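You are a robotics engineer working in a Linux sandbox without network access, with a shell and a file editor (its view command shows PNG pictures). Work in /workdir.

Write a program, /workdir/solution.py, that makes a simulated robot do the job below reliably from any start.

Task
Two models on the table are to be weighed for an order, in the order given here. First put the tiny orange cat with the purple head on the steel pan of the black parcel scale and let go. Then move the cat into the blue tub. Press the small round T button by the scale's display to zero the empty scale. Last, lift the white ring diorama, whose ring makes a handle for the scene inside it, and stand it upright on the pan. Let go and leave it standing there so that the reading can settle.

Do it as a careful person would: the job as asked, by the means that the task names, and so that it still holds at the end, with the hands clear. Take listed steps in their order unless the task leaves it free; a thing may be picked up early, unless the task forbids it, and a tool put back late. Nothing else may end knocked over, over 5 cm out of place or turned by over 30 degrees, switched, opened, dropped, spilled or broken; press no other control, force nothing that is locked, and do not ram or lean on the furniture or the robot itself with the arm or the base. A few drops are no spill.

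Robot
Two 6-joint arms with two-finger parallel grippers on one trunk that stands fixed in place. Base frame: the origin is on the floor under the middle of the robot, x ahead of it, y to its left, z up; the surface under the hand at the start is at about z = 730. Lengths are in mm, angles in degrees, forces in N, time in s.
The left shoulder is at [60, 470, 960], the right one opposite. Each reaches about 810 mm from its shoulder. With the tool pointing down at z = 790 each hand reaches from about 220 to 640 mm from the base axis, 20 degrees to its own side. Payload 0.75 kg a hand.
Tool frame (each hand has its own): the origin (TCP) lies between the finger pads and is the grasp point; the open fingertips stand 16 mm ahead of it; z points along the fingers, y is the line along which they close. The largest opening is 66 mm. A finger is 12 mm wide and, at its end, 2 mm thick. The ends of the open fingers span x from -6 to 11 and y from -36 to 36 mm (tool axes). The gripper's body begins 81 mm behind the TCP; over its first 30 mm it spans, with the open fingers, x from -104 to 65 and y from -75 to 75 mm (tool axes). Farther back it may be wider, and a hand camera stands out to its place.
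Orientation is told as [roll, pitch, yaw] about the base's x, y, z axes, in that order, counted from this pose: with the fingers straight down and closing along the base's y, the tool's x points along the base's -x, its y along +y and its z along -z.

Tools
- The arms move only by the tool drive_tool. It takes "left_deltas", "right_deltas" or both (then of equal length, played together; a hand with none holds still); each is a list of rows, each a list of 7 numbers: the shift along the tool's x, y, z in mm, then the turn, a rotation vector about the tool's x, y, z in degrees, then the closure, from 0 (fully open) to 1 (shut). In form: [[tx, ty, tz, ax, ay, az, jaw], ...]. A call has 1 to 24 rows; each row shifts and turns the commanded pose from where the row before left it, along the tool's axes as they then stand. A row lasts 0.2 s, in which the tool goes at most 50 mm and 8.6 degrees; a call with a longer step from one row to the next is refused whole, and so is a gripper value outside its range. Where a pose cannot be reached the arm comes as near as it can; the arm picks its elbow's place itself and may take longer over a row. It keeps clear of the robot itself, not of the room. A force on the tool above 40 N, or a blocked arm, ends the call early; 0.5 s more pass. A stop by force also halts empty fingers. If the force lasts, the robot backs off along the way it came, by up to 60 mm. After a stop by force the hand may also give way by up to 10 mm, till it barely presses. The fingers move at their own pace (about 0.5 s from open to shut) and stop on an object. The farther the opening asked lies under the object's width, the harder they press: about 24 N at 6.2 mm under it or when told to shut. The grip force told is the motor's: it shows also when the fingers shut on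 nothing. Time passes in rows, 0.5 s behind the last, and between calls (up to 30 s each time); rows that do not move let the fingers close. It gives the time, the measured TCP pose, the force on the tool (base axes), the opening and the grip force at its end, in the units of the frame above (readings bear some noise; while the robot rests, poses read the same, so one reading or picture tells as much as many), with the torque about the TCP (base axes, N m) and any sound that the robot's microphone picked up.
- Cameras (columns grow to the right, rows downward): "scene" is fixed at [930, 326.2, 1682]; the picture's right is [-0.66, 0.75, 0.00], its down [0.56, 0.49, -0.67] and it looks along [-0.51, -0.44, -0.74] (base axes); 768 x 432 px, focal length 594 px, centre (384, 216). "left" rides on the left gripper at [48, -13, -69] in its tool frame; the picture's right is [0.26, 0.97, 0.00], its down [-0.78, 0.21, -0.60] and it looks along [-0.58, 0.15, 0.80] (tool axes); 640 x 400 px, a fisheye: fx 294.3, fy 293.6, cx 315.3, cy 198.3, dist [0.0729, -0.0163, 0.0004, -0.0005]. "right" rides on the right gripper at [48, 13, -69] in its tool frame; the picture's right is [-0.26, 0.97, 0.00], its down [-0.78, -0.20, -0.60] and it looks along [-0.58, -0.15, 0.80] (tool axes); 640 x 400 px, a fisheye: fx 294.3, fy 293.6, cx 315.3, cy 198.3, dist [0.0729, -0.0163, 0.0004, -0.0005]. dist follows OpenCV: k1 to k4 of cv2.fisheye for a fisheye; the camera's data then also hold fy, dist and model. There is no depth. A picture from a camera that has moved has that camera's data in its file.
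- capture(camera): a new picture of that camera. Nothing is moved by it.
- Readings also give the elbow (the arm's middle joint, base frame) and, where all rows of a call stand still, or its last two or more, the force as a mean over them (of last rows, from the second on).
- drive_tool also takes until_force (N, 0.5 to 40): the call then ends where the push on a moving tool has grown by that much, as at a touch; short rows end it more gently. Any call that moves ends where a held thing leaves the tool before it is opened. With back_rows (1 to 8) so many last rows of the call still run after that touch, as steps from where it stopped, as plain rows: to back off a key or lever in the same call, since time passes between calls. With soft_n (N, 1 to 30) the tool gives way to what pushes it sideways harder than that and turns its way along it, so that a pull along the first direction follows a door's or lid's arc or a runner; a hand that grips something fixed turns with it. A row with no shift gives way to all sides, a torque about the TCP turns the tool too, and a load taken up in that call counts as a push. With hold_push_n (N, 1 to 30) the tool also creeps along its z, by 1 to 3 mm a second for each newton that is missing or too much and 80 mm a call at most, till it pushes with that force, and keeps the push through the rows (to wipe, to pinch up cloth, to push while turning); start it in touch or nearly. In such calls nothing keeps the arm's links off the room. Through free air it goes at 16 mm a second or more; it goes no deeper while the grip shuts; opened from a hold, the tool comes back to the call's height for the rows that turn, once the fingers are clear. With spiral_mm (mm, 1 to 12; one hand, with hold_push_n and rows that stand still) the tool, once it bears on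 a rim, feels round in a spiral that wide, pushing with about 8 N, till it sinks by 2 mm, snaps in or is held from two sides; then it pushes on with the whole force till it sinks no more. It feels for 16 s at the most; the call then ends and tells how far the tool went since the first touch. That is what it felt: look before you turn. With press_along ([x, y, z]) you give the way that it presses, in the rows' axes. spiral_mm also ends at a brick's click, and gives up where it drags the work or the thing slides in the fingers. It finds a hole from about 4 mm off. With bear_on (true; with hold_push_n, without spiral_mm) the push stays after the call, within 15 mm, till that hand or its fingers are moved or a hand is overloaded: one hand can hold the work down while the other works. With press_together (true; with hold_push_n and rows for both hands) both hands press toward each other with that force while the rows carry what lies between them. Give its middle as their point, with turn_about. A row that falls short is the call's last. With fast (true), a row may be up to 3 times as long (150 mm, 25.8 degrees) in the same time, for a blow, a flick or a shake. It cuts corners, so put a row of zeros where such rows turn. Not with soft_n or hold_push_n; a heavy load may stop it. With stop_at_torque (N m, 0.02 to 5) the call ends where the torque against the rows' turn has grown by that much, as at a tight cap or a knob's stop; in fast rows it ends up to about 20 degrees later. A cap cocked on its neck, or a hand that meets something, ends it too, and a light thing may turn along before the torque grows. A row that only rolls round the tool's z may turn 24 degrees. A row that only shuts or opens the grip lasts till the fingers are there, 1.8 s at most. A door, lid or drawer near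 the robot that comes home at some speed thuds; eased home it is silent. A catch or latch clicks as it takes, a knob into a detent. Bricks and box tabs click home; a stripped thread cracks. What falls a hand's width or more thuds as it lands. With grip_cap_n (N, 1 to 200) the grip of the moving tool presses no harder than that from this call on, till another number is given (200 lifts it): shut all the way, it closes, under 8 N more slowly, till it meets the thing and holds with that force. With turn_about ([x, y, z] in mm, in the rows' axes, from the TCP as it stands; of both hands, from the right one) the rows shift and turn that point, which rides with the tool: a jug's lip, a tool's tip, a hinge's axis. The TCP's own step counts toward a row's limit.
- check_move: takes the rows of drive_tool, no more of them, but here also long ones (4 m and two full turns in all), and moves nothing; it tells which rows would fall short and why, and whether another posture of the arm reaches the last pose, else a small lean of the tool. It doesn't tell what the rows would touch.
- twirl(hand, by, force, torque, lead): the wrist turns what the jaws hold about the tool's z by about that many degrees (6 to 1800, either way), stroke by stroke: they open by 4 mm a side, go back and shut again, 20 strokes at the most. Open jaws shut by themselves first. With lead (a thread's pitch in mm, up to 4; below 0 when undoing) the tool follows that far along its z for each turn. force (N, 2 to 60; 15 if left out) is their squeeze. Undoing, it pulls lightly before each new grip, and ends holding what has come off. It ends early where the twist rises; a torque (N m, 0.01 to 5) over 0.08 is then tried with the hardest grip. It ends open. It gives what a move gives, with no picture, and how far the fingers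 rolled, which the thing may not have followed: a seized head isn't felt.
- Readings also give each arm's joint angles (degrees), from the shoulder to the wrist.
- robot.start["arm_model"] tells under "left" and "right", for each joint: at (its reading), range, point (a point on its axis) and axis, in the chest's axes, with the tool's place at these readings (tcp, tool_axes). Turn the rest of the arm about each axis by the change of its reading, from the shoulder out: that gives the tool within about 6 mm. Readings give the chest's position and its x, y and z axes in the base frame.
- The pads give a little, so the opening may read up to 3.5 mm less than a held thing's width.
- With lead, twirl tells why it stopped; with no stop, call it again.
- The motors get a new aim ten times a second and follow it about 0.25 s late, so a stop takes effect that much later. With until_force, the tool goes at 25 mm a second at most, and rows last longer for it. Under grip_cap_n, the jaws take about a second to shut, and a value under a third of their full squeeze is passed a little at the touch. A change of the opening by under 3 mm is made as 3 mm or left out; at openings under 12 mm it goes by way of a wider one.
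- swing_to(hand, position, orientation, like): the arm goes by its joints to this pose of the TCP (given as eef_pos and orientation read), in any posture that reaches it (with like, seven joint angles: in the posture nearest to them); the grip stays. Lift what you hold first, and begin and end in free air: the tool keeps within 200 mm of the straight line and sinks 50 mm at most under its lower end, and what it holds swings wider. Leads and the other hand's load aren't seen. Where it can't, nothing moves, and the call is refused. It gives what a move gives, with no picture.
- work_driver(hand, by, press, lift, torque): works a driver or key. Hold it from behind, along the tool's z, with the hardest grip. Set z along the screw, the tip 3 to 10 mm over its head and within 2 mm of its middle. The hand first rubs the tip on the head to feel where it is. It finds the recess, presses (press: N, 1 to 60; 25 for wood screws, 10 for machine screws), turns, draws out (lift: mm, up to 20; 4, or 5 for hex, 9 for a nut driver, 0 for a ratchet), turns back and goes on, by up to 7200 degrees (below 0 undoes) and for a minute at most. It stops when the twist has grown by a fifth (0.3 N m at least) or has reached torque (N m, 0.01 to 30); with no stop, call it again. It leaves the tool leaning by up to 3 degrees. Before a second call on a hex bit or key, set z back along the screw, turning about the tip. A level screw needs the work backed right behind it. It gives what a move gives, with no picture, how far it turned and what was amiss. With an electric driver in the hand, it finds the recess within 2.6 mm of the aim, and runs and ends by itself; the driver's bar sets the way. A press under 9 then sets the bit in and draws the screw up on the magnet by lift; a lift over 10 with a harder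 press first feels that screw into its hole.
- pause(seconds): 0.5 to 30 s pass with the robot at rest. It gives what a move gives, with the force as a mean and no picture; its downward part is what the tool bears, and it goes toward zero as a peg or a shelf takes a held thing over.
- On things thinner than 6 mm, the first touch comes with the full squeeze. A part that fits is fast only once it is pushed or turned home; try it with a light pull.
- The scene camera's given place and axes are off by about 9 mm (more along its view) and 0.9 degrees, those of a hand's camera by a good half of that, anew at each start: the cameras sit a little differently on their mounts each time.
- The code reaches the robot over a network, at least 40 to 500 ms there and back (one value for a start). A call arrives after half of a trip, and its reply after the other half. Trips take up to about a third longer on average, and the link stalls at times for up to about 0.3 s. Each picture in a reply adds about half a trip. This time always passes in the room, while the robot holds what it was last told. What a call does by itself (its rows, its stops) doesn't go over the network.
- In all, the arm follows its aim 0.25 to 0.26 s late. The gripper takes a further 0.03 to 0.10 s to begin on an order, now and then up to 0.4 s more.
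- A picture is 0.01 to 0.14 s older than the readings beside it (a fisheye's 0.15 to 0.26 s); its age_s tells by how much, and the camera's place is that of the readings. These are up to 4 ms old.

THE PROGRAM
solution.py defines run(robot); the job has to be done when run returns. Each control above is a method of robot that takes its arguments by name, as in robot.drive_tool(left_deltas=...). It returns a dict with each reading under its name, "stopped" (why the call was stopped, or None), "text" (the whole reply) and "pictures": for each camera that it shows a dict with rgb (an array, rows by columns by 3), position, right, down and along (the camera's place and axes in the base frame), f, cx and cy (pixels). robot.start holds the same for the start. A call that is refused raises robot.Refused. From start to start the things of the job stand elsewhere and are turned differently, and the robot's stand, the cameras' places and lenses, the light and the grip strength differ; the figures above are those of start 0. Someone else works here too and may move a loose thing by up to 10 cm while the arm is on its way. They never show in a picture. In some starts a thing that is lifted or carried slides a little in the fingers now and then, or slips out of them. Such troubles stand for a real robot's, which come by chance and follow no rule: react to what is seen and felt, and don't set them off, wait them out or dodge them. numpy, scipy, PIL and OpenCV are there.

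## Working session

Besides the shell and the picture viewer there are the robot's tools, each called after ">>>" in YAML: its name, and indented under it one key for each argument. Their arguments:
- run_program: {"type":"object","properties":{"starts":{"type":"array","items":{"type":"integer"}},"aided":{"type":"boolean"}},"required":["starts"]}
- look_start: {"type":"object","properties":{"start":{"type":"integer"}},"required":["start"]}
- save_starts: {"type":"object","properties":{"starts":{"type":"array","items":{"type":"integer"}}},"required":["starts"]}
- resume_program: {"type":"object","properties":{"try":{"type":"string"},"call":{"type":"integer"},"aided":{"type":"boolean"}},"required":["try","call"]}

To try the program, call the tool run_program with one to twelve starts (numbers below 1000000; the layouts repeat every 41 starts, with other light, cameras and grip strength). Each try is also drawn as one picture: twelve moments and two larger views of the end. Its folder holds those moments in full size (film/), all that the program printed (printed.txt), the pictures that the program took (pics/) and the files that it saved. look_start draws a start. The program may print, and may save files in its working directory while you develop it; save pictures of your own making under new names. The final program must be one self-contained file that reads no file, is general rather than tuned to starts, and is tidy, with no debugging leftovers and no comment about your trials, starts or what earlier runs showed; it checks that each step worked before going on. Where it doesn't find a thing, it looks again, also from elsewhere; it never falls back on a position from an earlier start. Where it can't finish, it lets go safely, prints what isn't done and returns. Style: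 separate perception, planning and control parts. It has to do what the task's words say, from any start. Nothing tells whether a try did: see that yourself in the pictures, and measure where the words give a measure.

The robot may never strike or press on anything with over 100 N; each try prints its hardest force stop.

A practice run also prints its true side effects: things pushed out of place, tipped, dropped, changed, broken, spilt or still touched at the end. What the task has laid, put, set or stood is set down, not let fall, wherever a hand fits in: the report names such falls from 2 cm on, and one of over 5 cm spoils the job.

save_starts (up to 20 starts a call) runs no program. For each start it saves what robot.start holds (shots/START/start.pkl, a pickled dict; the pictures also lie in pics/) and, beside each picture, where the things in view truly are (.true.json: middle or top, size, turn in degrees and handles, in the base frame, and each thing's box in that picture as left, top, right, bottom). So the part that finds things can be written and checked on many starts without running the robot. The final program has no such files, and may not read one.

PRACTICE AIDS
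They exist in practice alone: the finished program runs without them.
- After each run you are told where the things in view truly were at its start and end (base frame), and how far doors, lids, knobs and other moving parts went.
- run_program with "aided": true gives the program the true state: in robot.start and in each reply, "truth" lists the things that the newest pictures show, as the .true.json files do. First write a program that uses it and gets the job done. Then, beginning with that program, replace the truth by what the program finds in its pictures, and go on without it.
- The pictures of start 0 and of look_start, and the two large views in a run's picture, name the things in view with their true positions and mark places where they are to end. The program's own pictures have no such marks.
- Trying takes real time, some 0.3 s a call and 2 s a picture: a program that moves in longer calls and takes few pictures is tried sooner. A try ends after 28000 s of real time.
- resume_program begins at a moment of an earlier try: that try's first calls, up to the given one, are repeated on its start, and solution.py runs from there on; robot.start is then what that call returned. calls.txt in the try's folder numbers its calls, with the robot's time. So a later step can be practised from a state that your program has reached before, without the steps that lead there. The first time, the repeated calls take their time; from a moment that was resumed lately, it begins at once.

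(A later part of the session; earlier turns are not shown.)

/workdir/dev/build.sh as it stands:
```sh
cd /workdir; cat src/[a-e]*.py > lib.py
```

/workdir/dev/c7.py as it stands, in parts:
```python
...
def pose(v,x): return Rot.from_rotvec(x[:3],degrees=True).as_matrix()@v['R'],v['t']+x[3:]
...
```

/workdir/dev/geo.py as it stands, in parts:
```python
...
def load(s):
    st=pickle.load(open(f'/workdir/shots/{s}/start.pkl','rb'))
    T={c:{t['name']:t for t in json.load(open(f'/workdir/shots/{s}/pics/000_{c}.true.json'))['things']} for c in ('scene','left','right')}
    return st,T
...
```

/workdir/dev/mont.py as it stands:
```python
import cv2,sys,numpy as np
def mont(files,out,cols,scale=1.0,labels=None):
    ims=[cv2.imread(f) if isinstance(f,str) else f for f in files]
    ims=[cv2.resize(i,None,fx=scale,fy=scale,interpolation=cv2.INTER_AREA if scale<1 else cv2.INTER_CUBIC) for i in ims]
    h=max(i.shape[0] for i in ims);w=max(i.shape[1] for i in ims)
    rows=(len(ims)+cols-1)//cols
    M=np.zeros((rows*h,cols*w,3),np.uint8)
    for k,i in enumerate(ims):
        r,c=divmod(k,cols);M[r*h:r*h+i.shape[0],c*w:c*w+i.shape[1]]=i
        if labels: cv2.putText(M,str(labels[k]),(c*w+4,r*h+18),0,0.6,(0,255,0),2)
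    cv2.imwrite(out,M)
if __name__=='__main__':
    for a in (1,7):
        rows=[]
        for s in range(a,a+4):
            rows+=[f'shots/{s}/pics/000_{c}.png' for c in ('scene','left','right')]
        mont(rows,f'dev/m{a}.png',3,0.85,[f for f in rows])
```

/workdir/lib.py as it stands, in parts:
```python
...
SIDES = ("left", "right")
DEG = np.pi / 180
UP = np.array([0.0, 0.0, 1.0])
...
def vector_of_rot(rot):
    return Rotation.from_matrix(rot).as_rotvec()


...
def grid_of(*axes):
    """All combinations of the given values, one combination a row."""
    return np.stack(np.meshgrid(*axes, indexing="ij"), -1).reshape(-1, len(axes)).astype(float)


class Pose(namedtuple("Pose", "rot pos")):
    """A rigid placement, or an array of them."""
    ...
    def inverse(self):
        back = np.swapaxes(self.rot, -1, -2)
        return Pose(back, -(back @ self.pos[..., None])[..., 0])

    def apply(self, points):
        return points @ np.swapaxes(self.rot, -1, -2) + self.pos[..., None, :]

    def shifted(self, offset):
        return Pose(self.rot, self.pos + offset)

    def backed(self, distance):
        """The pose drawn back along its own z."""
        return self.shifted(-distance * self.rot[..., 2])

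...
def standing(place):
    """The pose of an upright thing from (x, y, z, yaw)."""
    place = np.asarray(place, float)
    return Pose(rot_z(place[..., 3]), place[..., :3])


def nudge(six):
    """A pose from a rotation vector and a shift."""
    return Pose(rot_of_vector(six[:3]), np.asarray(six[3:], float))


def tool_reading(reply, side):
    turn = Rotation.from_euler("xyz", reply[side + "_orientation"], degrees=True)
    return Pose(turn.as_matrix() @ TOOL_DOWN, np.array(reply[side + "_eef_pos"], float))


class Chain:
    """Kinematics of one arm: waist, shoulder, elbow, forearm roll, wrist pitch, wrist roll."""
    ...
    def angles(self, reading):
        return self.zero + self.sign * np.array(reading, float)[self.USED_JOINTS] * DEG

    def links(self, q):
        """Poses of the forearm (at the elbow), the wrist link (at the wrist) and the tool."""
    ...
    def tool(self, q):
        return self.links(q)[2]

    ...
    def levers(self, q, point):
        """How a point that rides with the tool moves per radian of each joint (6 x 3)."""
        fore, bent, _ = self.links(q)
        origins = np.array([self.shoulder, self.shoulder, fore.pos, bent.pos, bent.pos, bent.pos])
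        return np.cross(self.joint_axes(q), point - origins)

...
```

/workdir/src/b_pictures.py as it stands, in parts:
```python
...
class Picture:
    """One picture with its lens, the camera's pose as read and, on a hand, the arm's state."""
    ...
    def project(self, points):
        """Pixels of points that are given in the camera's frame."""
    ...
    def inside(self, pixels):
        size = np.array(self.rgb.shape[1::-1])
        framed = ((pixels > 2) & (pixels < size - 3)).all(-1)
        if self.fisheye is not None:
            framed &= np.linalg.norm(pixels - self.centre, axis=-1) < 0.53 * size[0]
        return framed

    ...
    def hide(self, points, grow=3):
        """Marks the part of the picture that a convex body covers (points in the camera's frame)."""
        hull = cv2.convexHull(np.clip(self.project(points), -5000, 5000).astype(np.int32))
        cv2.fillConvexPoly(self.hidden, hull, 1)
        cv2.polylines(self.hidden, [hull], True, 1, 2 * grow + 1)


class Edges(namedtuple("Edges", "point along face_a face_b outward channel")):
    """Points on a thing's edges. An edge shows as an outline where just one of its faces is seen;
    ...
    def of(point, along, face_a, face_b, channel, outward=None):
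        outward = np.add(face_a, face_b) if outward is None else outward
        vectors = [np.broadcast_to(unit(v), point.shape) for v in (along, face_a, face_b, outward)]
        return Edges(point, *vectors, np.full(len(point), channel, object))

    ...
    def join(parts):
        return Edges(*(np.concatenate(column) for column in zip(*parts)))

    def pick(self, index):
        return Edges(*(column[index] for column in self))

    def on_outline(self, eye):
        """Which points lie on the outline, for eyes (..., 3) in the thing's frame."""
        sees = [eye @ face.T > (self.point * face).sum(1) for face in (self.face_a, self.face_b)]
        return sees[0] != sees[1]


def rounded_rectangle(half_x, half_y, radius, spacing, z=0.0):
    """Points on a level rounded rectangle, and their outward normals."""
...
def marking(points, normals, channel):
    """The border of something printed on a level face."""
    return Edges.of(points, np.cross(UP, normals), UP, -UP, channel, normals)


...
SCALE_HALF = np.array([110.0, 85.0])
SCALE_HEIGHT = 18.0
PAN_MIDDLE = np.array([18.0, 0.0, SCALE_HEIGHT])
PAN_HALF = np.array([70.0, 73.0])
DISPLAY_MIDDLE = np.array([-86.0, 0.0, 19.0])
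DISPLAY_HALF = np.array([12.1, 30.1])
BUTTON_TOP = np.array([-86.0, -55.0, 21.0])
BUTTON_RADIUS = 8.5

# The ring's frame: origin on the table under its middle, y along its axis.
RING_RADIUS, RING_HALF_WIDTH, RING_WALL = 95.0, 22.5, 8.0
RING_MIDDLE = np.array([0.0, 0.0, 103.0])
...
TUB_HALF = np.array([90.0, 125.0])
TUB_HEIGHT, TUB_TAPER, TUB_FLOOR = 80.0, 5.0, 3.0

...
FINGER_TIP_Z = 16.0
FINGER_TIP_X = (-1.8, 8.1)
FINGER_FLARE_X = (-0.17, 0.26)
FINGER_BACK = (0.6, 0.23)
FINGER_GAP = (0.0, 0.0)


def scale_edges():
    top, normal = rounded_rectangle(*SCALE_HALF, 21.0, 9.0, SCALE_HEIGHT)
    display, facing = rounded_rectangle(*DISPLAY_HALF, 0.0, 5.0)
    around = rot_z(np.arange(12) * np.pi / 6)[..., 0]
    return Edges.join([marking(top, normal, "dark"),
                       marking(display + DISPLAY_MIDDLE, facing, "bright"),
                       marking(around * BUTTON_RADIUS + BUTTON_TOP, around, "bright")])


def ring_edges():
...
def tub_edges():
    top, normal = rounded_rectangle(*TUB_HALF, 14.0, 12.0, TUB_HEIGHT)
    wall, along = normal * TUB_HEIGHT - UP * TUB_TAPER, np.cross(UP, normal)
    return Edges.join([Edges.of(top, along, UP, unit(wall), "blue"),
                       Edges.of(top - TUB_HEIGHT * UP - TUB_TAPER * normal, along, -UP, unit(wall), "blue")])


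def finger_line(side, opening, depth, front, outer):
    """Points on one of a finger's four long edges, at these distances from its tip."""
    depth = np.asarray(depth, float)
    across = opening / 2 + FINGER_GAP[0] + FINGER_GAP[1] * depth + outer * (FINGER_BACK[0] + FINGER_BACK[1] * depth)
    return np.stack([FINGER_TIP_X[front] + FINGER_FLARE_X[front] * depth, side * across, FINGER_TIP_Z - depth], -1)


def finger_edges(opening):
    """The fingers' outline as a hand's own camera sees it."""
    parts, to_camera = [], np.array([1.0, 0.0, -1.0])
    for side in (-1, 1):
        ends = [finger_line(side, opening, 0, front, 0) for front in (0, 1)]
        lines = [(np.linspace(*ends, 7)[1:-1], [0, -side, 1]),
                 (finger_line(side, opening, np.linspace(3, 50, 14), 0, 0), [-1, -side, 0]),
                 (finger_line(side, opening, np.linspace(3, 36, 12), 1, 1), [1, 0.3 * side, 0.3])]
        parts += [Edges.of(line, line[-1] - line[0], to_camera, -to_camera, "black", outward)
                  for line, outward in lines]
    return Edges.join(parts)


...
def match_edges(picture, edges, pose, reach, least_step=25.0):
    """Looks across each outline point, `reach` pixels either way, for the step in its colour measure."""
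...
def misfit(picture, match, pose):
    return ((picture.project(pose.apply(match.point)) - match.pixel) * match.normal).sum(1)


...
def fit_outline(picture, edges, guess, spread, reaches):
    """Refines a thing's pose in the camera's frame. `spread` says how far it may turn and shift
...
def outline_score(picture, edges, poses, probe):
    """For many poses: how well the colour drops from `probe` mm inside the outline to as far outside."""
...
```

View /workdir/dev/a.png

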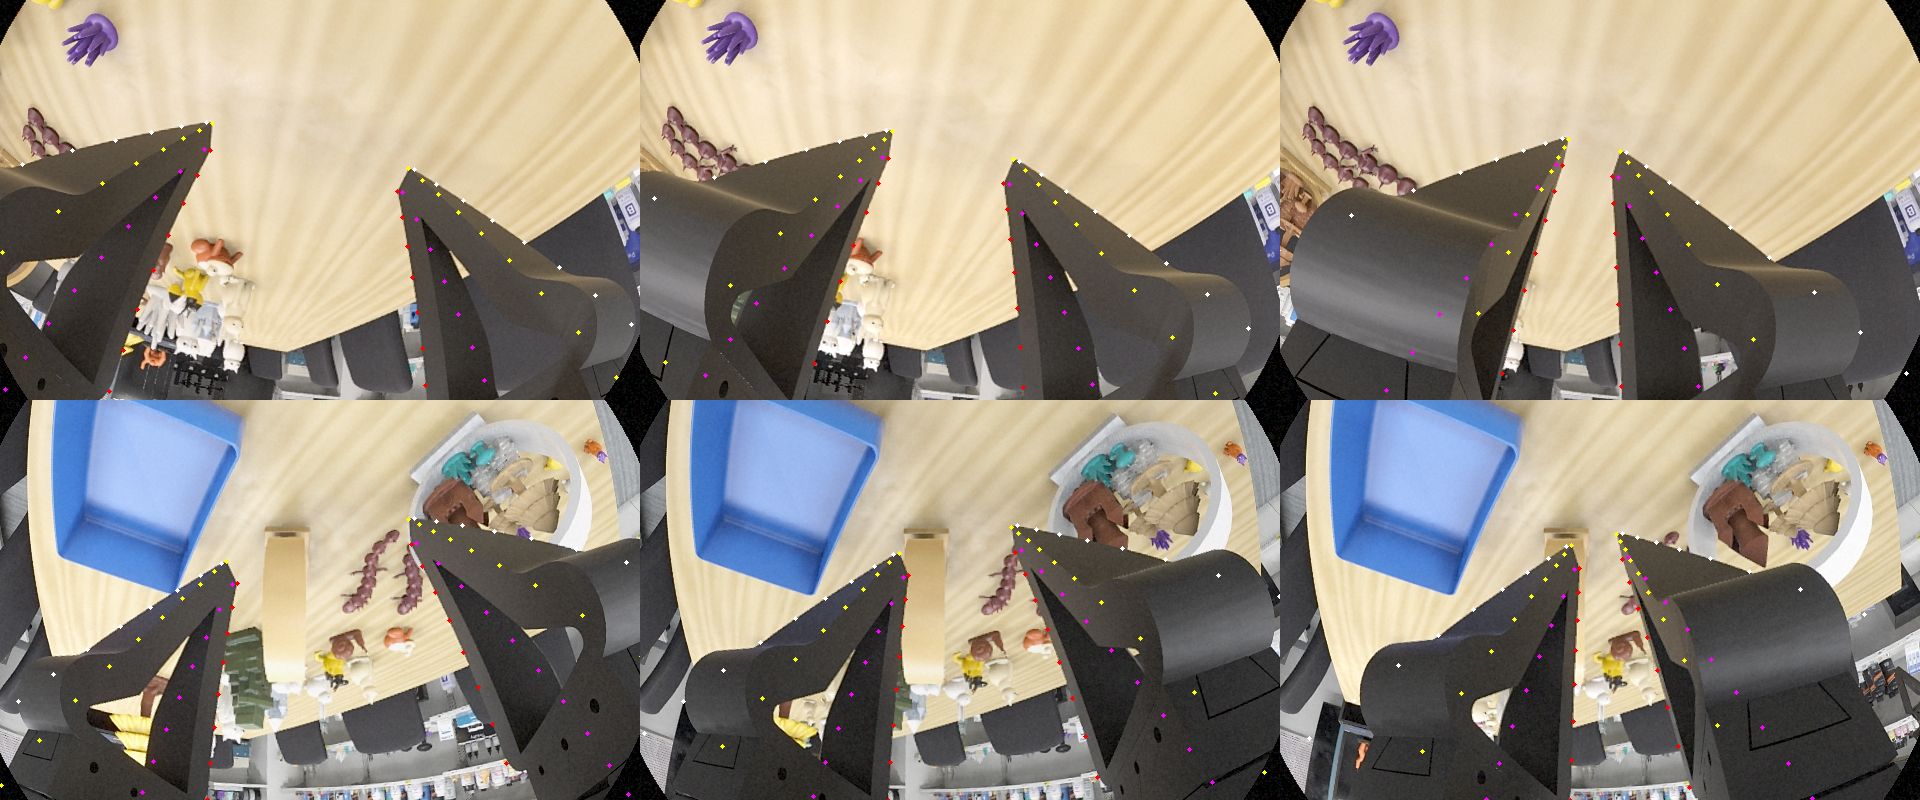

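```bash
cd /workdir; python3 - <<'E'
import re
s=open('src/b_pictures.py').read()
s=s.replace("""FINGER_TIP_X = (-1.8, 8.1)
FINGER_FLARE_X = (-0.17, 0.26)
FINGER_BACK = (0.6, 0.23)
FINGER_GAP = (0.0, 0.0)
""","""FINGER_TIP_X = (-0.6, 9.15)
FINGER_FLARE_X = (-0.363, 0.2)
FINGER_TIP_THICKNESS = 2.15
FINGER_FLARE_Y = (0.1, 0.433)
""")
s=s.replace("across = opening / 2 + FINGER_GAP[0] + FINGER_GAP[1] * depth + outer * (FINGER_BACK[0] + FINGER_BACK[1] * depth)","across = opening / 2 + outer * FINGER_TIP_THICKNESS + FINGER_FLARE_Y[outer] * depth")
s=s.replace('''def finger_edges(opening):''','''def finger_hulls(opening):
    """Convex pieces that make up the two fingers, each as points along its edges."""
    hulls = []
    for side in (-1, 1):
        hulls.append(np.vstack([finger_line(side, opening, np.linspace(0, 90, 10), front, outer)
                                for front in (0, 1) for outer in (0, 1)]))
        knuckle = grid_of([5, 27], [6, 20, 34], [-29, -45, -70])
        hulls.append((knuckle + [0, opening / 2, 0]) * [1, side, 1])
    return hulls


def finger_edges(opening):''')
s+='''
def search_outline(picture, edges, poses, probe, keep):
    """The best few of many poses in the camera's frame, no two of them alike."""
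    scores = np.concatenate([outline_score(picture, edges, poses.pick(slice(i, i + 3000)), probe)
                             for i in range(0, len(poses.pos), 3000)] + [np.zeros(0)])
    best = []
    while len(best) < keep and scores.size and scores.max() > 0.03:
        top = poses.pick(scores.argmax())
        best.append(top)
        alike = np.abs((poses.rot[:, :, 0] * top.rot[:, 0]).sum(1)) > np.cos(25 * DEG)
        scores[alike & (np.linalg.norm(poses.pos - top.pos, axis=1) < 30)] = 0
    return best

'''
open('src/b_pictures.py','w').write(s)
E
cat > dev/c9.py <<'E'
# sightings of scale/ring/tub in the collected pictures, starting from the truth
import sys,pickle,glob;sys.path[:0]=['dev','.']
import lib as S,numpy as np,cv2
from lib import *
from mont import mont
np.set_printoptions(precision=2,suppress=True,linewidth=200)
E={'scale':scale_edges(),'ring':ring_edges(),'tub':tub_edges()};NM={'scale':'parcel scale','ring':'ring diorama','tub':'sorting tub'}
out=[];ims=[]
for d in sorted(glob.glob('runs/005_*')):
    st,pics,_=pickle.load(open(d+'/log.pkl','rb'));T={}
    for t in st['truth']: T.setdefault(t['name'],t)
    P={k:np.r_[T[n]['centre'][:2],730,(T[n]['yaw']+(90 if k=='scale' else 0))*DEG] for k,n in NM.items()}
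    run=dict(st=st,P=P,S=[],F={},cat=T['model cat'],pics=[])
    for h in SIDES:
        ch=Chain(st['arm_model'][h],np.array(st['chest position']));M=tool_reading(st,h).inverse()@Picture(h,st['pictures'][h]).read_pose
        pp=[(tag,Picture(h,p,ch.angles(r[h+'_joint angles']),r[h+'_grip_width'])) for c,tag,r,p,_ in pics if c==h]
        p=pp[0][1];e=finger_edges(p.opening);sh=grid_of(np.arange(-10,11,2.),np.arange(-10,11,2.),np.arange(-24,25,3.));base=M.inverse()
        b=search_outline(p,e,Pose(np.broadcast_to(base.rot,(len(sh),3,3)),base.pos+sh),1.5,1)[0]
        f=fit_outline(p,e,b,np.array([.007]*3+[4]*3),(8,5,3));run['F'][h]=(f,M)
        mt=Pose(base.rot,f.pose.pos).inverse()
        for tag,p in pp:
            for hull in finger_hulls(p.opening): p.hide(f.pose.apply(hull))
            run['pics'].append((tag,p))
            cam=p.read_pose@M.inverse()@mt
            for k in E:
                g=grid_of(*[np.arange(-48,49,6.)]*2,[-10,0,10],np.arange(-9,10,4.5)*DEG)+P[k]
                if not p.inside(p.project(cam.inverse().apply(P[k][None,:3]+[0,0,60]))).all(): continue
                c=search_outline(p,E[k].pick(slice(None,None,2)),cam.inverse()@standing(g),4,2)
                fs=[fit_outline(p,E[k],b,np.array([.05,.05,.05,10,10,10]),(10,6,4,2.5)) for b in c]
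                if not fs: continue
                ff=max(fs,key=lambda f:f.support*f.seen)
                if ff.seen>.4: run['S'].append((k,tag,p,ff))
    print(d,[round(run['F'][h][0].support,2) for h in SIDES],{k:[int(f.support*100) for kk,_,p,f in run['S'] if kk==k] for k in E},flush=True)
    for tag,p in run['pics']: p._channels={}
    out.append(run)
pickle.dump(out,open('dev/sight.pkl','wb'))
E
sh dev/build.sh; time python3 dev/c9.py
cat > dev/show.py <<'E'
import cv2,numpy as np
def overlay(p,edges,pose,z=2,crop=True):
    im=cv2.resize(p.rgb[...,::-1].copy(),None,fx=z,fy=z,interpolation=cv2.INTER_CUBIC)
    hm=cv2.resize(p.hidden,None,fx=z,fy=z,interpolation=cv2.INTER_NEAREST)>0;im[hm,1]=np.minimum(im[hm,1].astype(int)+35,255)
    e=edges.pick(edges.on_outline(pose.inverse().pos));u=(p.project(pose.apply(e.point))+.5)*z-.5
    for a in u: cv2.circle(im,(int(a[0]+.5),int(a[1]+.5)),2,(0,0,255),-1)
    if crop:
        c=(u.min(0)+u.max(0))/2;h=int((u.max(0)-u.min(0)).max()*.58)+5;im=cv2.getRectSubPix(im,(2*h,2*h),tuple(map(float,c)));im=cv2.resize(im,(450,450),interpolation=cv2.INTER_AREA)
    return im
E
cat > dev/c10.py <<'E'
import sys,pickle,glob;sys.path[:0]=['dev','.']
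from lib import *
from show import *
from mont import mont
R=pickle.load(open('dev/sight.pkl','rb'));E={'scale':scale_edges(),'ring':ring_edges(),'tub':tub_edges()}
ims=[];lab=[]
for k,n in(('ring',6),('tub',3),('scale',3)):
    L=[(p,f) for r in R for kk,tag,p,f in r['S'] if kk==k and (tag==k)]
    for p,f in L[::max(1,len(L)//n)][:n]: ims.append(overlay(p,E[k],f.pose));lab.append('%.2f %.2f'%(f.support,f.seen))
mont(ims,'dev/a.png',4,1,lab)
E
python3 dev/c10.py
```

```text
runs/005_start0 [np.float64(0.97), np.float64(0.81)] {'scale': [90, 93, 93, 88, 93, 93, 65, 68, 88, 94, 82, 89, 96, 96, 95, 90, 93, 80], 'ring': [100, 98, 100, 100, 97, 100, 100, 100, 98, 22, 100], 'tub': [100, 100, 94, 91, 100, 96, 55, 76, 89, 100, 100, 100, 100, 100, 100, 72, 100, 100]}
runs/005_start17 [np.float64(0.87), np.float64(0.79)] {'scale': [95, 75, 90, 83, 85, 47, 34, 72, 72, 95, 97, 72, 57, 95, 82, 66, 41, 82, 93, 100], 'ring': [100, 90, 100, 100, 100, 98, 100, 84, 100, 77, 77, 86, 97, 89, 100, 97, 96], 'tub': [100, 100, 100, 100, 94, 100, 100, 100, 100, 100, 100, 100, 100, 100, 98]}
runs/005_start23 [np.float64(0.87), np.float64(0.95)] {'scale': [93, 80, 92, 93, 90, 80, 83, 79, 77, 87, 97, 87, 61, 93, 96, 92, 43, 89, 84], 'ring': [100, 92, 95, 100, 100, 100, 100, 91, 100, 100, 100, 100], 'tub': [81, 45, 72, 100, 100, 48, 88, 100, 100, 100, 100, 100, 100, 100, 96, 100]}
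runs/005_start25 [np.float64(0.95), np.float64(0.97)] {'scale': [82, 72, 80, 81, 82, 77, 58, 78, 62, 97, 93, 74, 98, 84, 98, 91, 100, 93], 'ring': [100, 100, 96, 95, 100, 96, 100, 100, 100, 92, 98, 76, 97, 95, 95, 82, 100, 100], 'tub': [84, 78, 86, 80, 51, 78, 87, 95, 100, 100, 100, 100, 100, 100, 100, 100]}
runs/005_start4 [np.float64(0.92), np.float64(0.87)] {'scale': [91, 93, 93, 86, 88, 87, 69, 53, 91, 93, 95, 75, 95, 99, 74, 95, 77], 'ring': [100, 98, 60, 73, 100, 100, 81, 95, 100, 85, 92, 92, 77, 96, 48], 'tub': [100, 39, 84, 92, 62, 100, 57, 98, 41, 97, 100, 100, 100, 100, 100, 97, 97, 100, 97, 100, 100]}
runs/005_start9 [np.float64(0.92), np.float64(0.92)] {'scale': [94, 94, 100, 81, 100, 95, 67, 68, 80, 72, 74, 82, 97, 94, 91, 84, 68], 'ring': [96, 90, 95, 100, 100, 100, 100, 88, 100, 96, 97, 98, 97, 97, 97, 97, 100, 84, 100, 96, 85], 'tub': [100, 100, 100, 100, 100, 100, 100, 100, 100, 100, 100, 100, 96, 98]}
real	0m52.845s
user	1m28.895s
sys	0m1.714s
```

View /workdir/dev/a.png

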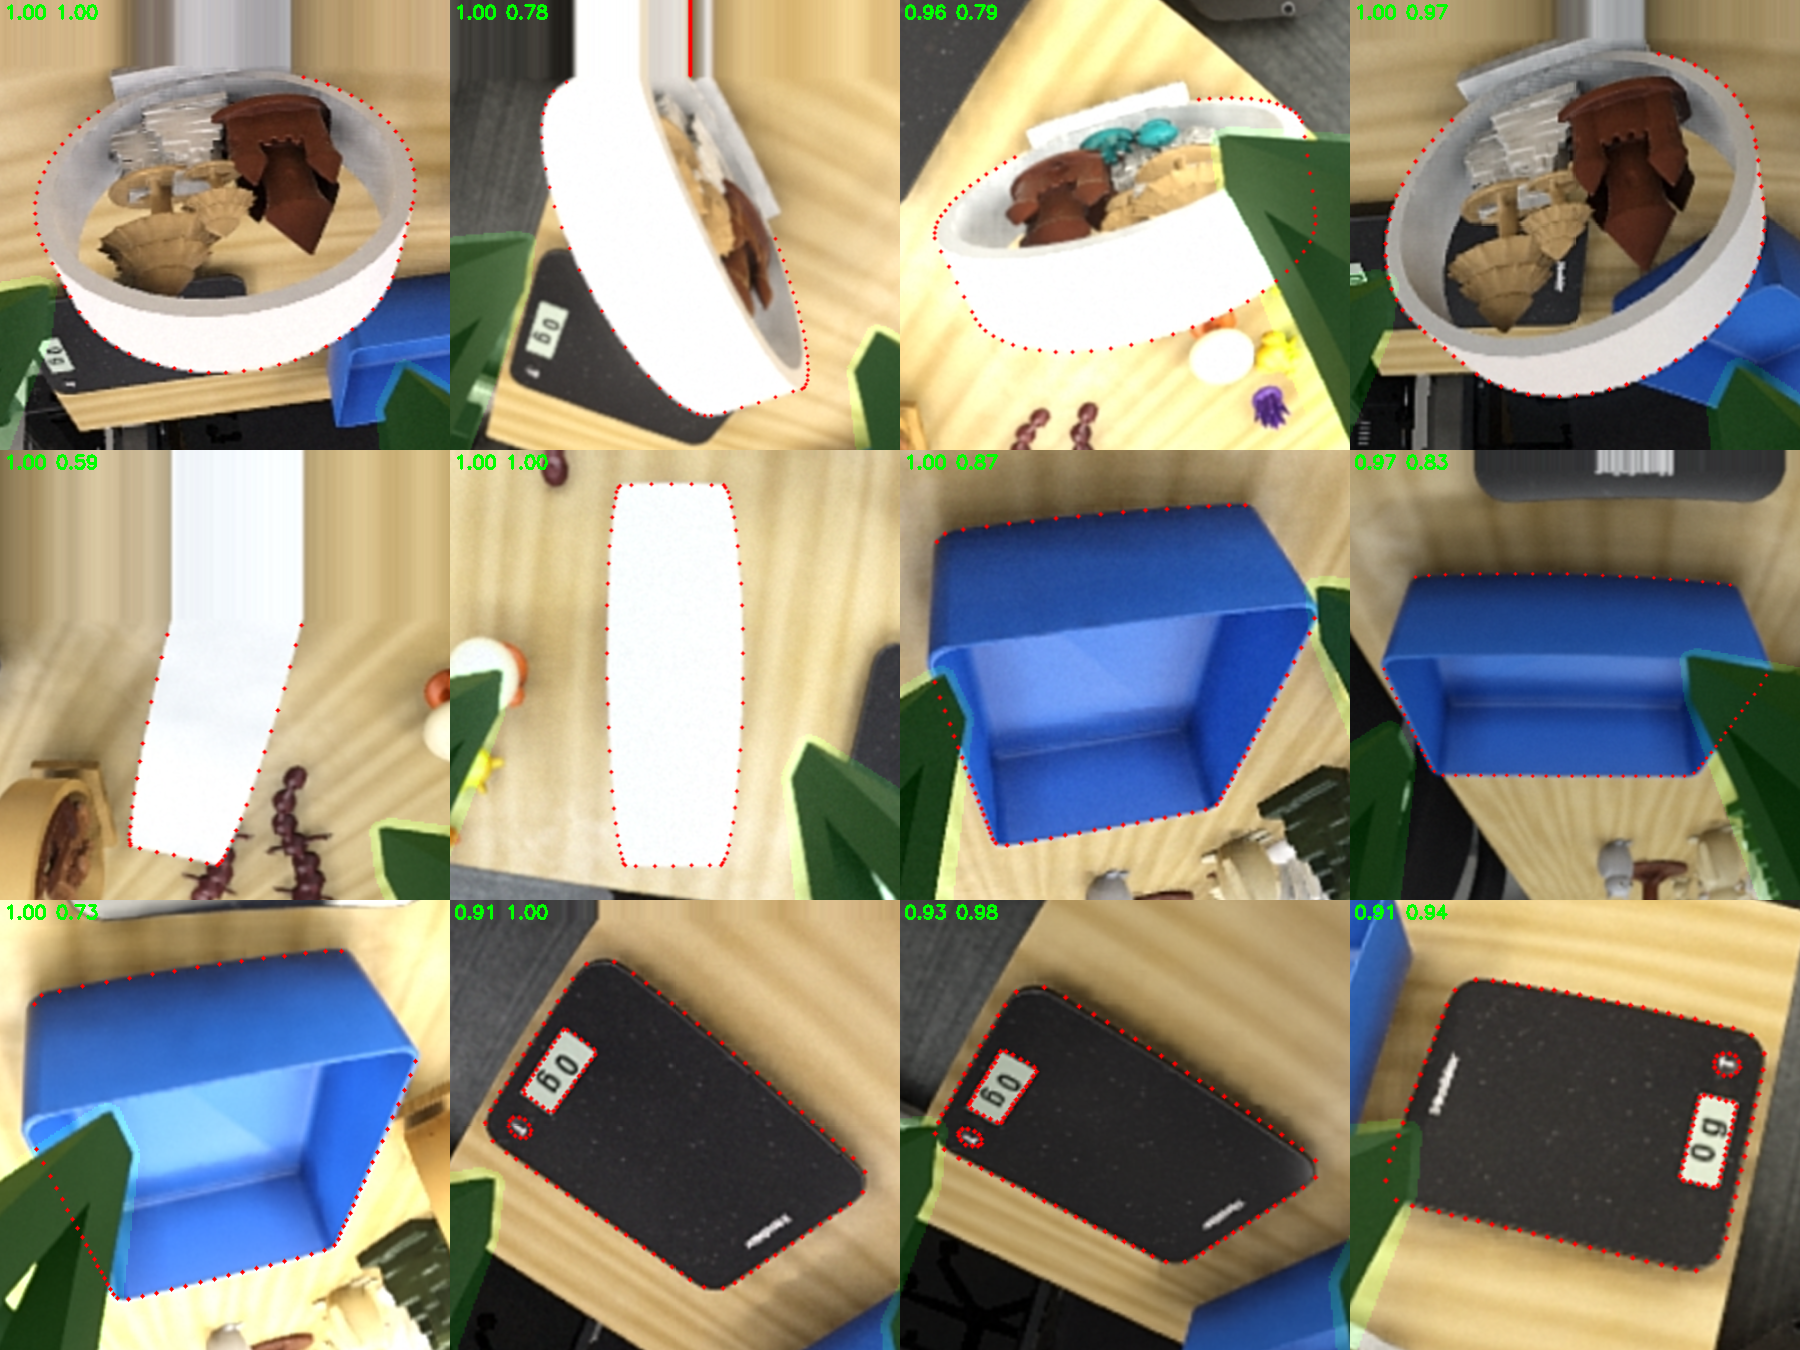

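```bash
cd /workdir; python3 - <<'E'
s=open('src/b_pictures.py').read()
s=s.replace("SCALE_HEIGHT = 18.0\n","SCALE_HEIGHT, SCALE_PLATE, SCALE_CORNER = 18.0, 5.0, 21.0\n")
s=s.replace("rounded_rectangle(*SCALE_HALF, 21.0, 9.0, SCALE_HEIGHT)","rounded_rectangle(*SCALE_HALF, SCALE_CORNER, 9.0, SCALE_HEIGHT)")
s=s.replace('''    return Edges.join([marking(top, normal, "dark"),
''','''    along = np.cross(UP, normal)
    return Edges.join([Edges.of(top, along, UP, normal, "dark"),
                       Edges.of(top - SCALE_PLATE * UP, along, -UP, normal, "dark"),
''')
s=s.replace("TUB_HEIGHT, TUB_TAPER, TUB_FLOOR = 80.0, 5.0, 3.0","TUB_HEIGHT, TUB_TAPER, TUB_CORNER, TUB_FLOOR = 80.0, 5.0, 14.0, 3.0").replace("*TUB_HALF, 14.0,","*TUB_HALF, TUB_CORNER,")
open('src/b_pictures.py','w').write(s)
E
sh dev/build.sh; cat > dev/c11.py <<'E'
import sys,pickle,glob;sys.path[:0]=['dev','.']
import lib as S
from lib import *
R=pickle.load(open('dev/sight.pkl','rb'))
def score(k,mk):
    e=mk();c=[]
    for r in R:
        for kk,tag,p,f in [x for x in r['S'] if x[0]==k and x[3].support>.7 and x[3].seen>.75 and np.linalg.norm(x[3].pose.pos)<420][::2]:
            ff=fit_outline(p,e,f.pose,np.array([.05,.05,.05,10,10,10]),(4,2.5));m=match_edges(p,e,ff.pose,2.5)
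            c.append(np.minimum(misfit(p,m,ff.pose)[m.found]**2,1).mean())
    return np.mean(c)**.5
def scan(k,mk,name,vals,idx=None):
    sc=[]
    def st(v):
        if idx is None: setattr(S,name,v)
        else: getattr(S,name)[idx]=v
    for v in vals: st(v);sc.append(score(k,mk))
    st(vals[int(np.argmin(sc))]);print(name,idx,[(v,round(float(s),3)) for v,s in zip(vals,sc)],flush=True)
scan('scale',scale_edges,'SCALE_PLATE',[2,4,5,6,7,8,10,14,18])
scan('scale',scale_edges,'DISPLAY_MIDDLE',[17,18,18.5,19,20,21],2)
scan('scale',scale_edges,'SCALE_CORNER',[19,20,21,22,23])
scan('scale',scale_edges,'BUTTON_RADIUS',[8,8.5,9])
scan('scale',scale_edges,'DISPLAY_HALF',[11.7,12,12.3],0)
scan('scale',scale_edges,'DISPLAY_HALF',[29.7,30,30.3],1)
scan('ring',ring_edges,'RING_HALF_WIDTH',[21.5,22,22.5,23,23.5])
scan('tub',tub_edges,'TUB_TAPER',[0,2,4,5,6,8])
scan('tub',tub_edges,'TUB_CORNER',[8,11,14,17,20])
E
time OMP_NUM_THREADS=1 python3 dev/c11.py
```

```text
SCALE_PLATE None [(2, 0.361), (4, 0.354), (5, 0.366), (6, 0.388), (7, 0.4), (8, 0.419), (10, 0.439), (14, 0.424), (18, 0.427)]
DISPLAY_MIDDLE 2 [(17, 0.426), (18, 0.388), (18.5, 0.371), (19, 0.354), (20, 0.34), (21, 0.35)]
SCALE_CORNER None [(19, 0.349), (20, 0.341), (21, 0.34), (22, 0.345), (23, 0.359)]
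BUTTON_RADIUS None [(8, 0.364), (8.5, 0.34), (9, 0.347)]
DISPLAY_HALF 0 [(11.7, 0.41), (12, 0.352), (12.3, 0.327)]
DISPLAY_HALF 1 [(29.7, 0.36), (30, 0.335), (30.3, 0.318)]
RING_HALF_WIDTH None [(21.5, 0.269), (22, 0.224), (22.5, 0.253), (23, 0.303), (23.5, 0.361)]
TUB_TAPER None [(0, 0.385), (2, 0.336), (4, 0.288), (5, 0.275), (6, 0.25), (8, 0.232)]
TUB_CORNER None [(8, 0.306), (11, 0.268), (14, 0.232), (17, 0.269), (20, 0.296)]
real	0m4.632s
user	0m4.391s
sys	0m0.240s
```

```bash
cd /workdir; sed -i 's/SCALE_HEIGHT, SCALE_PLATE, SCALE_CORNER = 18.0, 5.0, 21.0/SCALE_HEIGHT, SCALE_PLATE, SCALE_CORNER = 18.0, 4.0, 20.5/; s/DISPLAY_MIDDLE = np.array(\[-86.0, 0.0, 19.0\])/DISPLAY_MIDDLE = np.array([-86.0, 0.0, 20.0])/; s/DISPLAY_HALF = np.array(\[12.1, 30.1\])/DISPLAY_HALF = np.array([12.3, 30.3])/; s/BUTTON_RADIUS = 8.5/BUTTON_RADIUS = 8.7/; s/RING_WALL = 95.0, 22.5, 8.0/RING_WALL = 95.0, 22.0, 8.0/; s/TUB_FLOOR = 80.0, 5.0, 14.0, 3.0/TUB_FLOOR = 80.0, 8.0, 14.0, 3.0/' src/b_pictures.py; sh dev/build.sh
python3 - <<'E'
s=open('/workdir/dev/c11.py').read()
s=s[:s.index("scan('scale',scale_edges,'SCALE_PLATE'")]+"scan('tub',tub_edges,'TUB_TAPER',[6,7,8,9,10,12])\nscan('scale',scale_edges,'SCALE_PLATE',[2,3,4,5,6])\n"
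open('/workdir/dev/c11.py','w').write(s)
E
OMP_NUM_THREADS=1 python3 dev/c11.py
cat > dev/c12.py <<'E'
import sys,pickle,glob;sys.path[:0]=['dev','.']
from lib import *
np.set_printoptions(precision=2,suppress=True,linewidth=200)
R=pickle.load(open('dev/sight.pkl','rb'));E={'scale':scale_edges(),'ring':ring_edges(),'tub':tub_edges()}
def factor(f,Q):
    n=len(f.misfits);w=1/(.4*np.sqrt(max(1,n/20)));r=np.linalg.qr(np.c_[f.slopes,f.misfits]*w,mode='r')[:6]
    L=np.linalg.cholesky(np.eye(6)+(r[:,:6]*Q**2)@r[:,:6].T);r=np.linalg.solve(L,r);return r[:,:6],r[:,6]
def resid(fac,f,pred):
    d=pred@f.pose.inverse();return fac[0]@np.r_[vector_of_rot(d.rot),d.pos]+fac[1]
Q=np.array([.12*DEG]*3+[.5]*3)
D=[]
for r in R:
    for h in SIDES:
        ch=Chain(r['st']['arm_model'][h],np.array(r['st']['chest position']));L=[]
        for k,tag,p,f in r['S']:
            if p.camera!=h: continue
            f=fit_outline(p,E[k],f.pose,np.array([.05,.05,.05,10,10,10]),(4,2.5))
            if f.support>.78 and f.seen>.6:
                t=ch.tool(p.q);fo,be,_=ch.links(p.q)
                tau=(ch.levers(p.q,t.backed(110).pos)[:,2]*-1)/100
                L.append((k,p,f,factor(f,Q),t.inverse(),tau))
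        ff,M=r['F'][h];D.append((r,h,ch,L,ff,factor(ff,Q*.5),M))
pickle.dump(D,open('dev/D.pkl','wb'))
def cam(z,ch,p,ti,tau,sag):
    return (ch.tool(p.q+z[:6]+sag*tau)@ti@p.read_pose@nudge(z[6:12])).shifted(z[12:15])
def solve(d,sag,bs,kinds=('scale','ring','tub'),free=False):
    r,h,ch,L,ff,fac,M=d
    pr=np.array([3*DEG]*6+[.4*DEG]*3+[4,4,8]+[bs]*3+[.15*DEG*free+1e-7]*6)
    def f(z):
        z=z*pr;o=[resid(fac,ff,(M@nudge(z[6:12])).inverse())]
        for k,p,fi,fa,ti,tau in L:
            if k in kinds: o.append(resid(fa,fi,cam(z,ch,p,ti,tau,sag+z[15:]).inverse()@standing(r['P'][k])))
        return np.r_[np.concatenate(o),z/pr]
    o=least_squares(f,np.zeros(21),loss='soft_l1',f_scale=2);return o.x*pr,o
if __name__=='__main__':
  u=np.r_[[1/DEG]*9,[1]*6,[1/DEG]*6]
  for bs,free in((1e-3,0),(1e-3,3),(4,3)):
    Z=[];print('base',bs,'free',free)
    for d in D:
        z,o=solve(d,np.zeros(6),bs,free=free);Z.append(z*u)
        if bs>1: print(d[1],len(d[3]),z*u,round(np.sqrt((o.fun[:-21]**2).mean()),2))
        else: print(round(np.sqrt((o.fun[:-21]**2).mean()),2),end=' ')
    print('\nmean',np.mean(Z,0),'\nstd',np.std(Z,0))
E
time OMP_NUM_THREADS=1 python3 dev/c12.py
```

```text
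TUB_TAPER None [(6, 0.25), (7, 0.238), (8, 0.232), (9, 0.242), (10, 0.268), (12, 0.383)]
SCALE_PLATE None [(2, 0.316), (3, 0.31), (4, 0.314), (5, 0.331), (6, 0.354)]
base 0.001 free 0
1.09 1.34 2.04 1.76 3.62 1.85 1.06 3.48 2.22 1.76 1.87 2.68 
mean [ 0.3  -0.2   0.1  -0.66 -0.35  0.51 -0.18  0.08 -0.02 -0.56  2.38 -3.94 -0.    0.    0.   -0.    0.    0.    0.    0.    0.  ] 
std [0.94 0.52 0.67 2.35 1.37 2.57 0.4  0.21 0.35 2.87 2.31 7.74 0.   0.   0.   0.   0.   0.   0.   0.   0.  ]
base 0.001 free 3
1.05 1.26 2.01 1.69 3.6 1.44 1.04 3.48 2.09 1.73 1.82 2.59 
mean [ 0.31 -0.44  0.49 -0.65 -0.36  0.52 -0.16  0.06 -0.03 -0.55  2.42 -3.82 -0.    0.    0.   -0.    0.05 -0.12  0.25 -0.    0.  ] 
std [0.95 1.28 1.34 2.35 1.42 2.54 0.38 0.23 0.35 2.86 2.28 7.73 0.   0.   0.   0.   0.16 0.24 0.41 0.38 0.  ]
base 4 free 3
left 14 [ 0.49  1.    0.9  -0.8   0.83 -0.94 -0.14  0.2   0.31  1.64 -0.53 -0.09  0.13  0.    0.52 -0.   -0.19 -0.33  0.03 -0.05  0.  ] 1.04
right 18 [ 0.61  1.08 -1.04 -2.12  1.18 -1.91  0.39  0.5  -0.35 -4.35  3.82 -5.95  3.59  1.53  4.78 -0.   -0.14  0.31  0.14  0.15  0.  ] 0.99
left 11 [-0.11 -0.96 -0.23 -0.63  0.06  1.98 -0.57 -0.01 -0.54 -4.81  1.35 10.84  2.08  2.26 -9.67  0.   -0.05  0.09 -0.06  0.17  0.  ] 1.7
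right 14 [ 0.39 -0.42  0.16 -1.59  1.61  3.44 -0.26  0.09  0.27  2.99  6.22  3.43  4.86  2.06  1.06  0.    0.11  0.    0.02 -0.61  0.  ] 1.46
left 11 [-0.91 -0.49 -0.18  2.69 -2.02  3.16 -0.18 -0.04 -0.05 -2.02  1.88 -2.37 -7.57 -1.77  1.52  0.    0.11 -0.    0.06 -0.37  0.  ] 3.46
right 15 [ 0.3  -0.3  -0.89 -0.43 -1.81  0.47 -0.57 -0.07 -0.16 -0.2   0.53 -2.99 -8.63 -0.61  1.38  0.    0.11  0.16  0.32 -0.33  0.  ] 1.22
left 17 [  0.52  -0.05  -1.22  -2.29   0.51   2.33  -0.2   -0.25  -0.56   2.45   2.5  -12.93   1.29   3.87  -0.87   0.     0.01   0.22   0.14  -0.06   0.  ] 0.98
right 22 [  0.01   1.46  -0.79  -0.5   -1.32   1.53  -0.74   0.29   0.15  -1.7    5.49 -18.86  -8.22   0.37   3.63  -0.    -0.14  -0.07   0.1    0.05   0.  ] 3.05
left 14 [ 0.66 -0.77  2.29 -2.3  -0.65 -0.41 -0.18  0.16  0.29  1.98  1.85  1.39 -0.56  3.72 -0.57  0.    0.08 -0.56 -0.21  0.61  0.  ] 2.04
right 21 [ 1.42 -0.29  0.93 -5.05 -0.16 -5.82  0.37 -0.37 -0.37  0.24 -1.28 -5.49 -1.79  6.81  2.62 -0.    0.08 -0.26  0.37  0.15  0.  ] 1.51
left 15 [ -1.05  -0.27  -0.47   4.19  -0.35  -1.76   0.25  -0.     0.3    1.89   2.98 -11.32  -1.99  -3.46  -1.76  -0.     0.02   0.16   0.24   0.48   0.  ] 1.81
right 17 [ -0.49   0.43  -0.68   0.89  -2.6    1.89  -0.19   0.06   0.44  -5.56   3.34   0.45 -10.78  -0.29   2.16  -0.    -0.03   0.11  -0.05   0.05   0.  ] 2.06

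mean [ 0.15  0.04 -0.1  -0.66 -0.39  0.33 -0.17  0.05 -0.02 -0.62  2.34 -3.66 -2.3   1.21  0.4  -0.   -0.   -0.01  0.09  0.02  0.  ] 
std [0.68 0.75 0.98 2.33 1.27 2.54 0.35 0.22 0.35 2.89 2.13 7.65 5.02 2.66 3.52 0.   0.1  0.24 0.16 0.33 0.  ]
real	0m19.374s
user	0m17.834s
sys	0m1.532s
```

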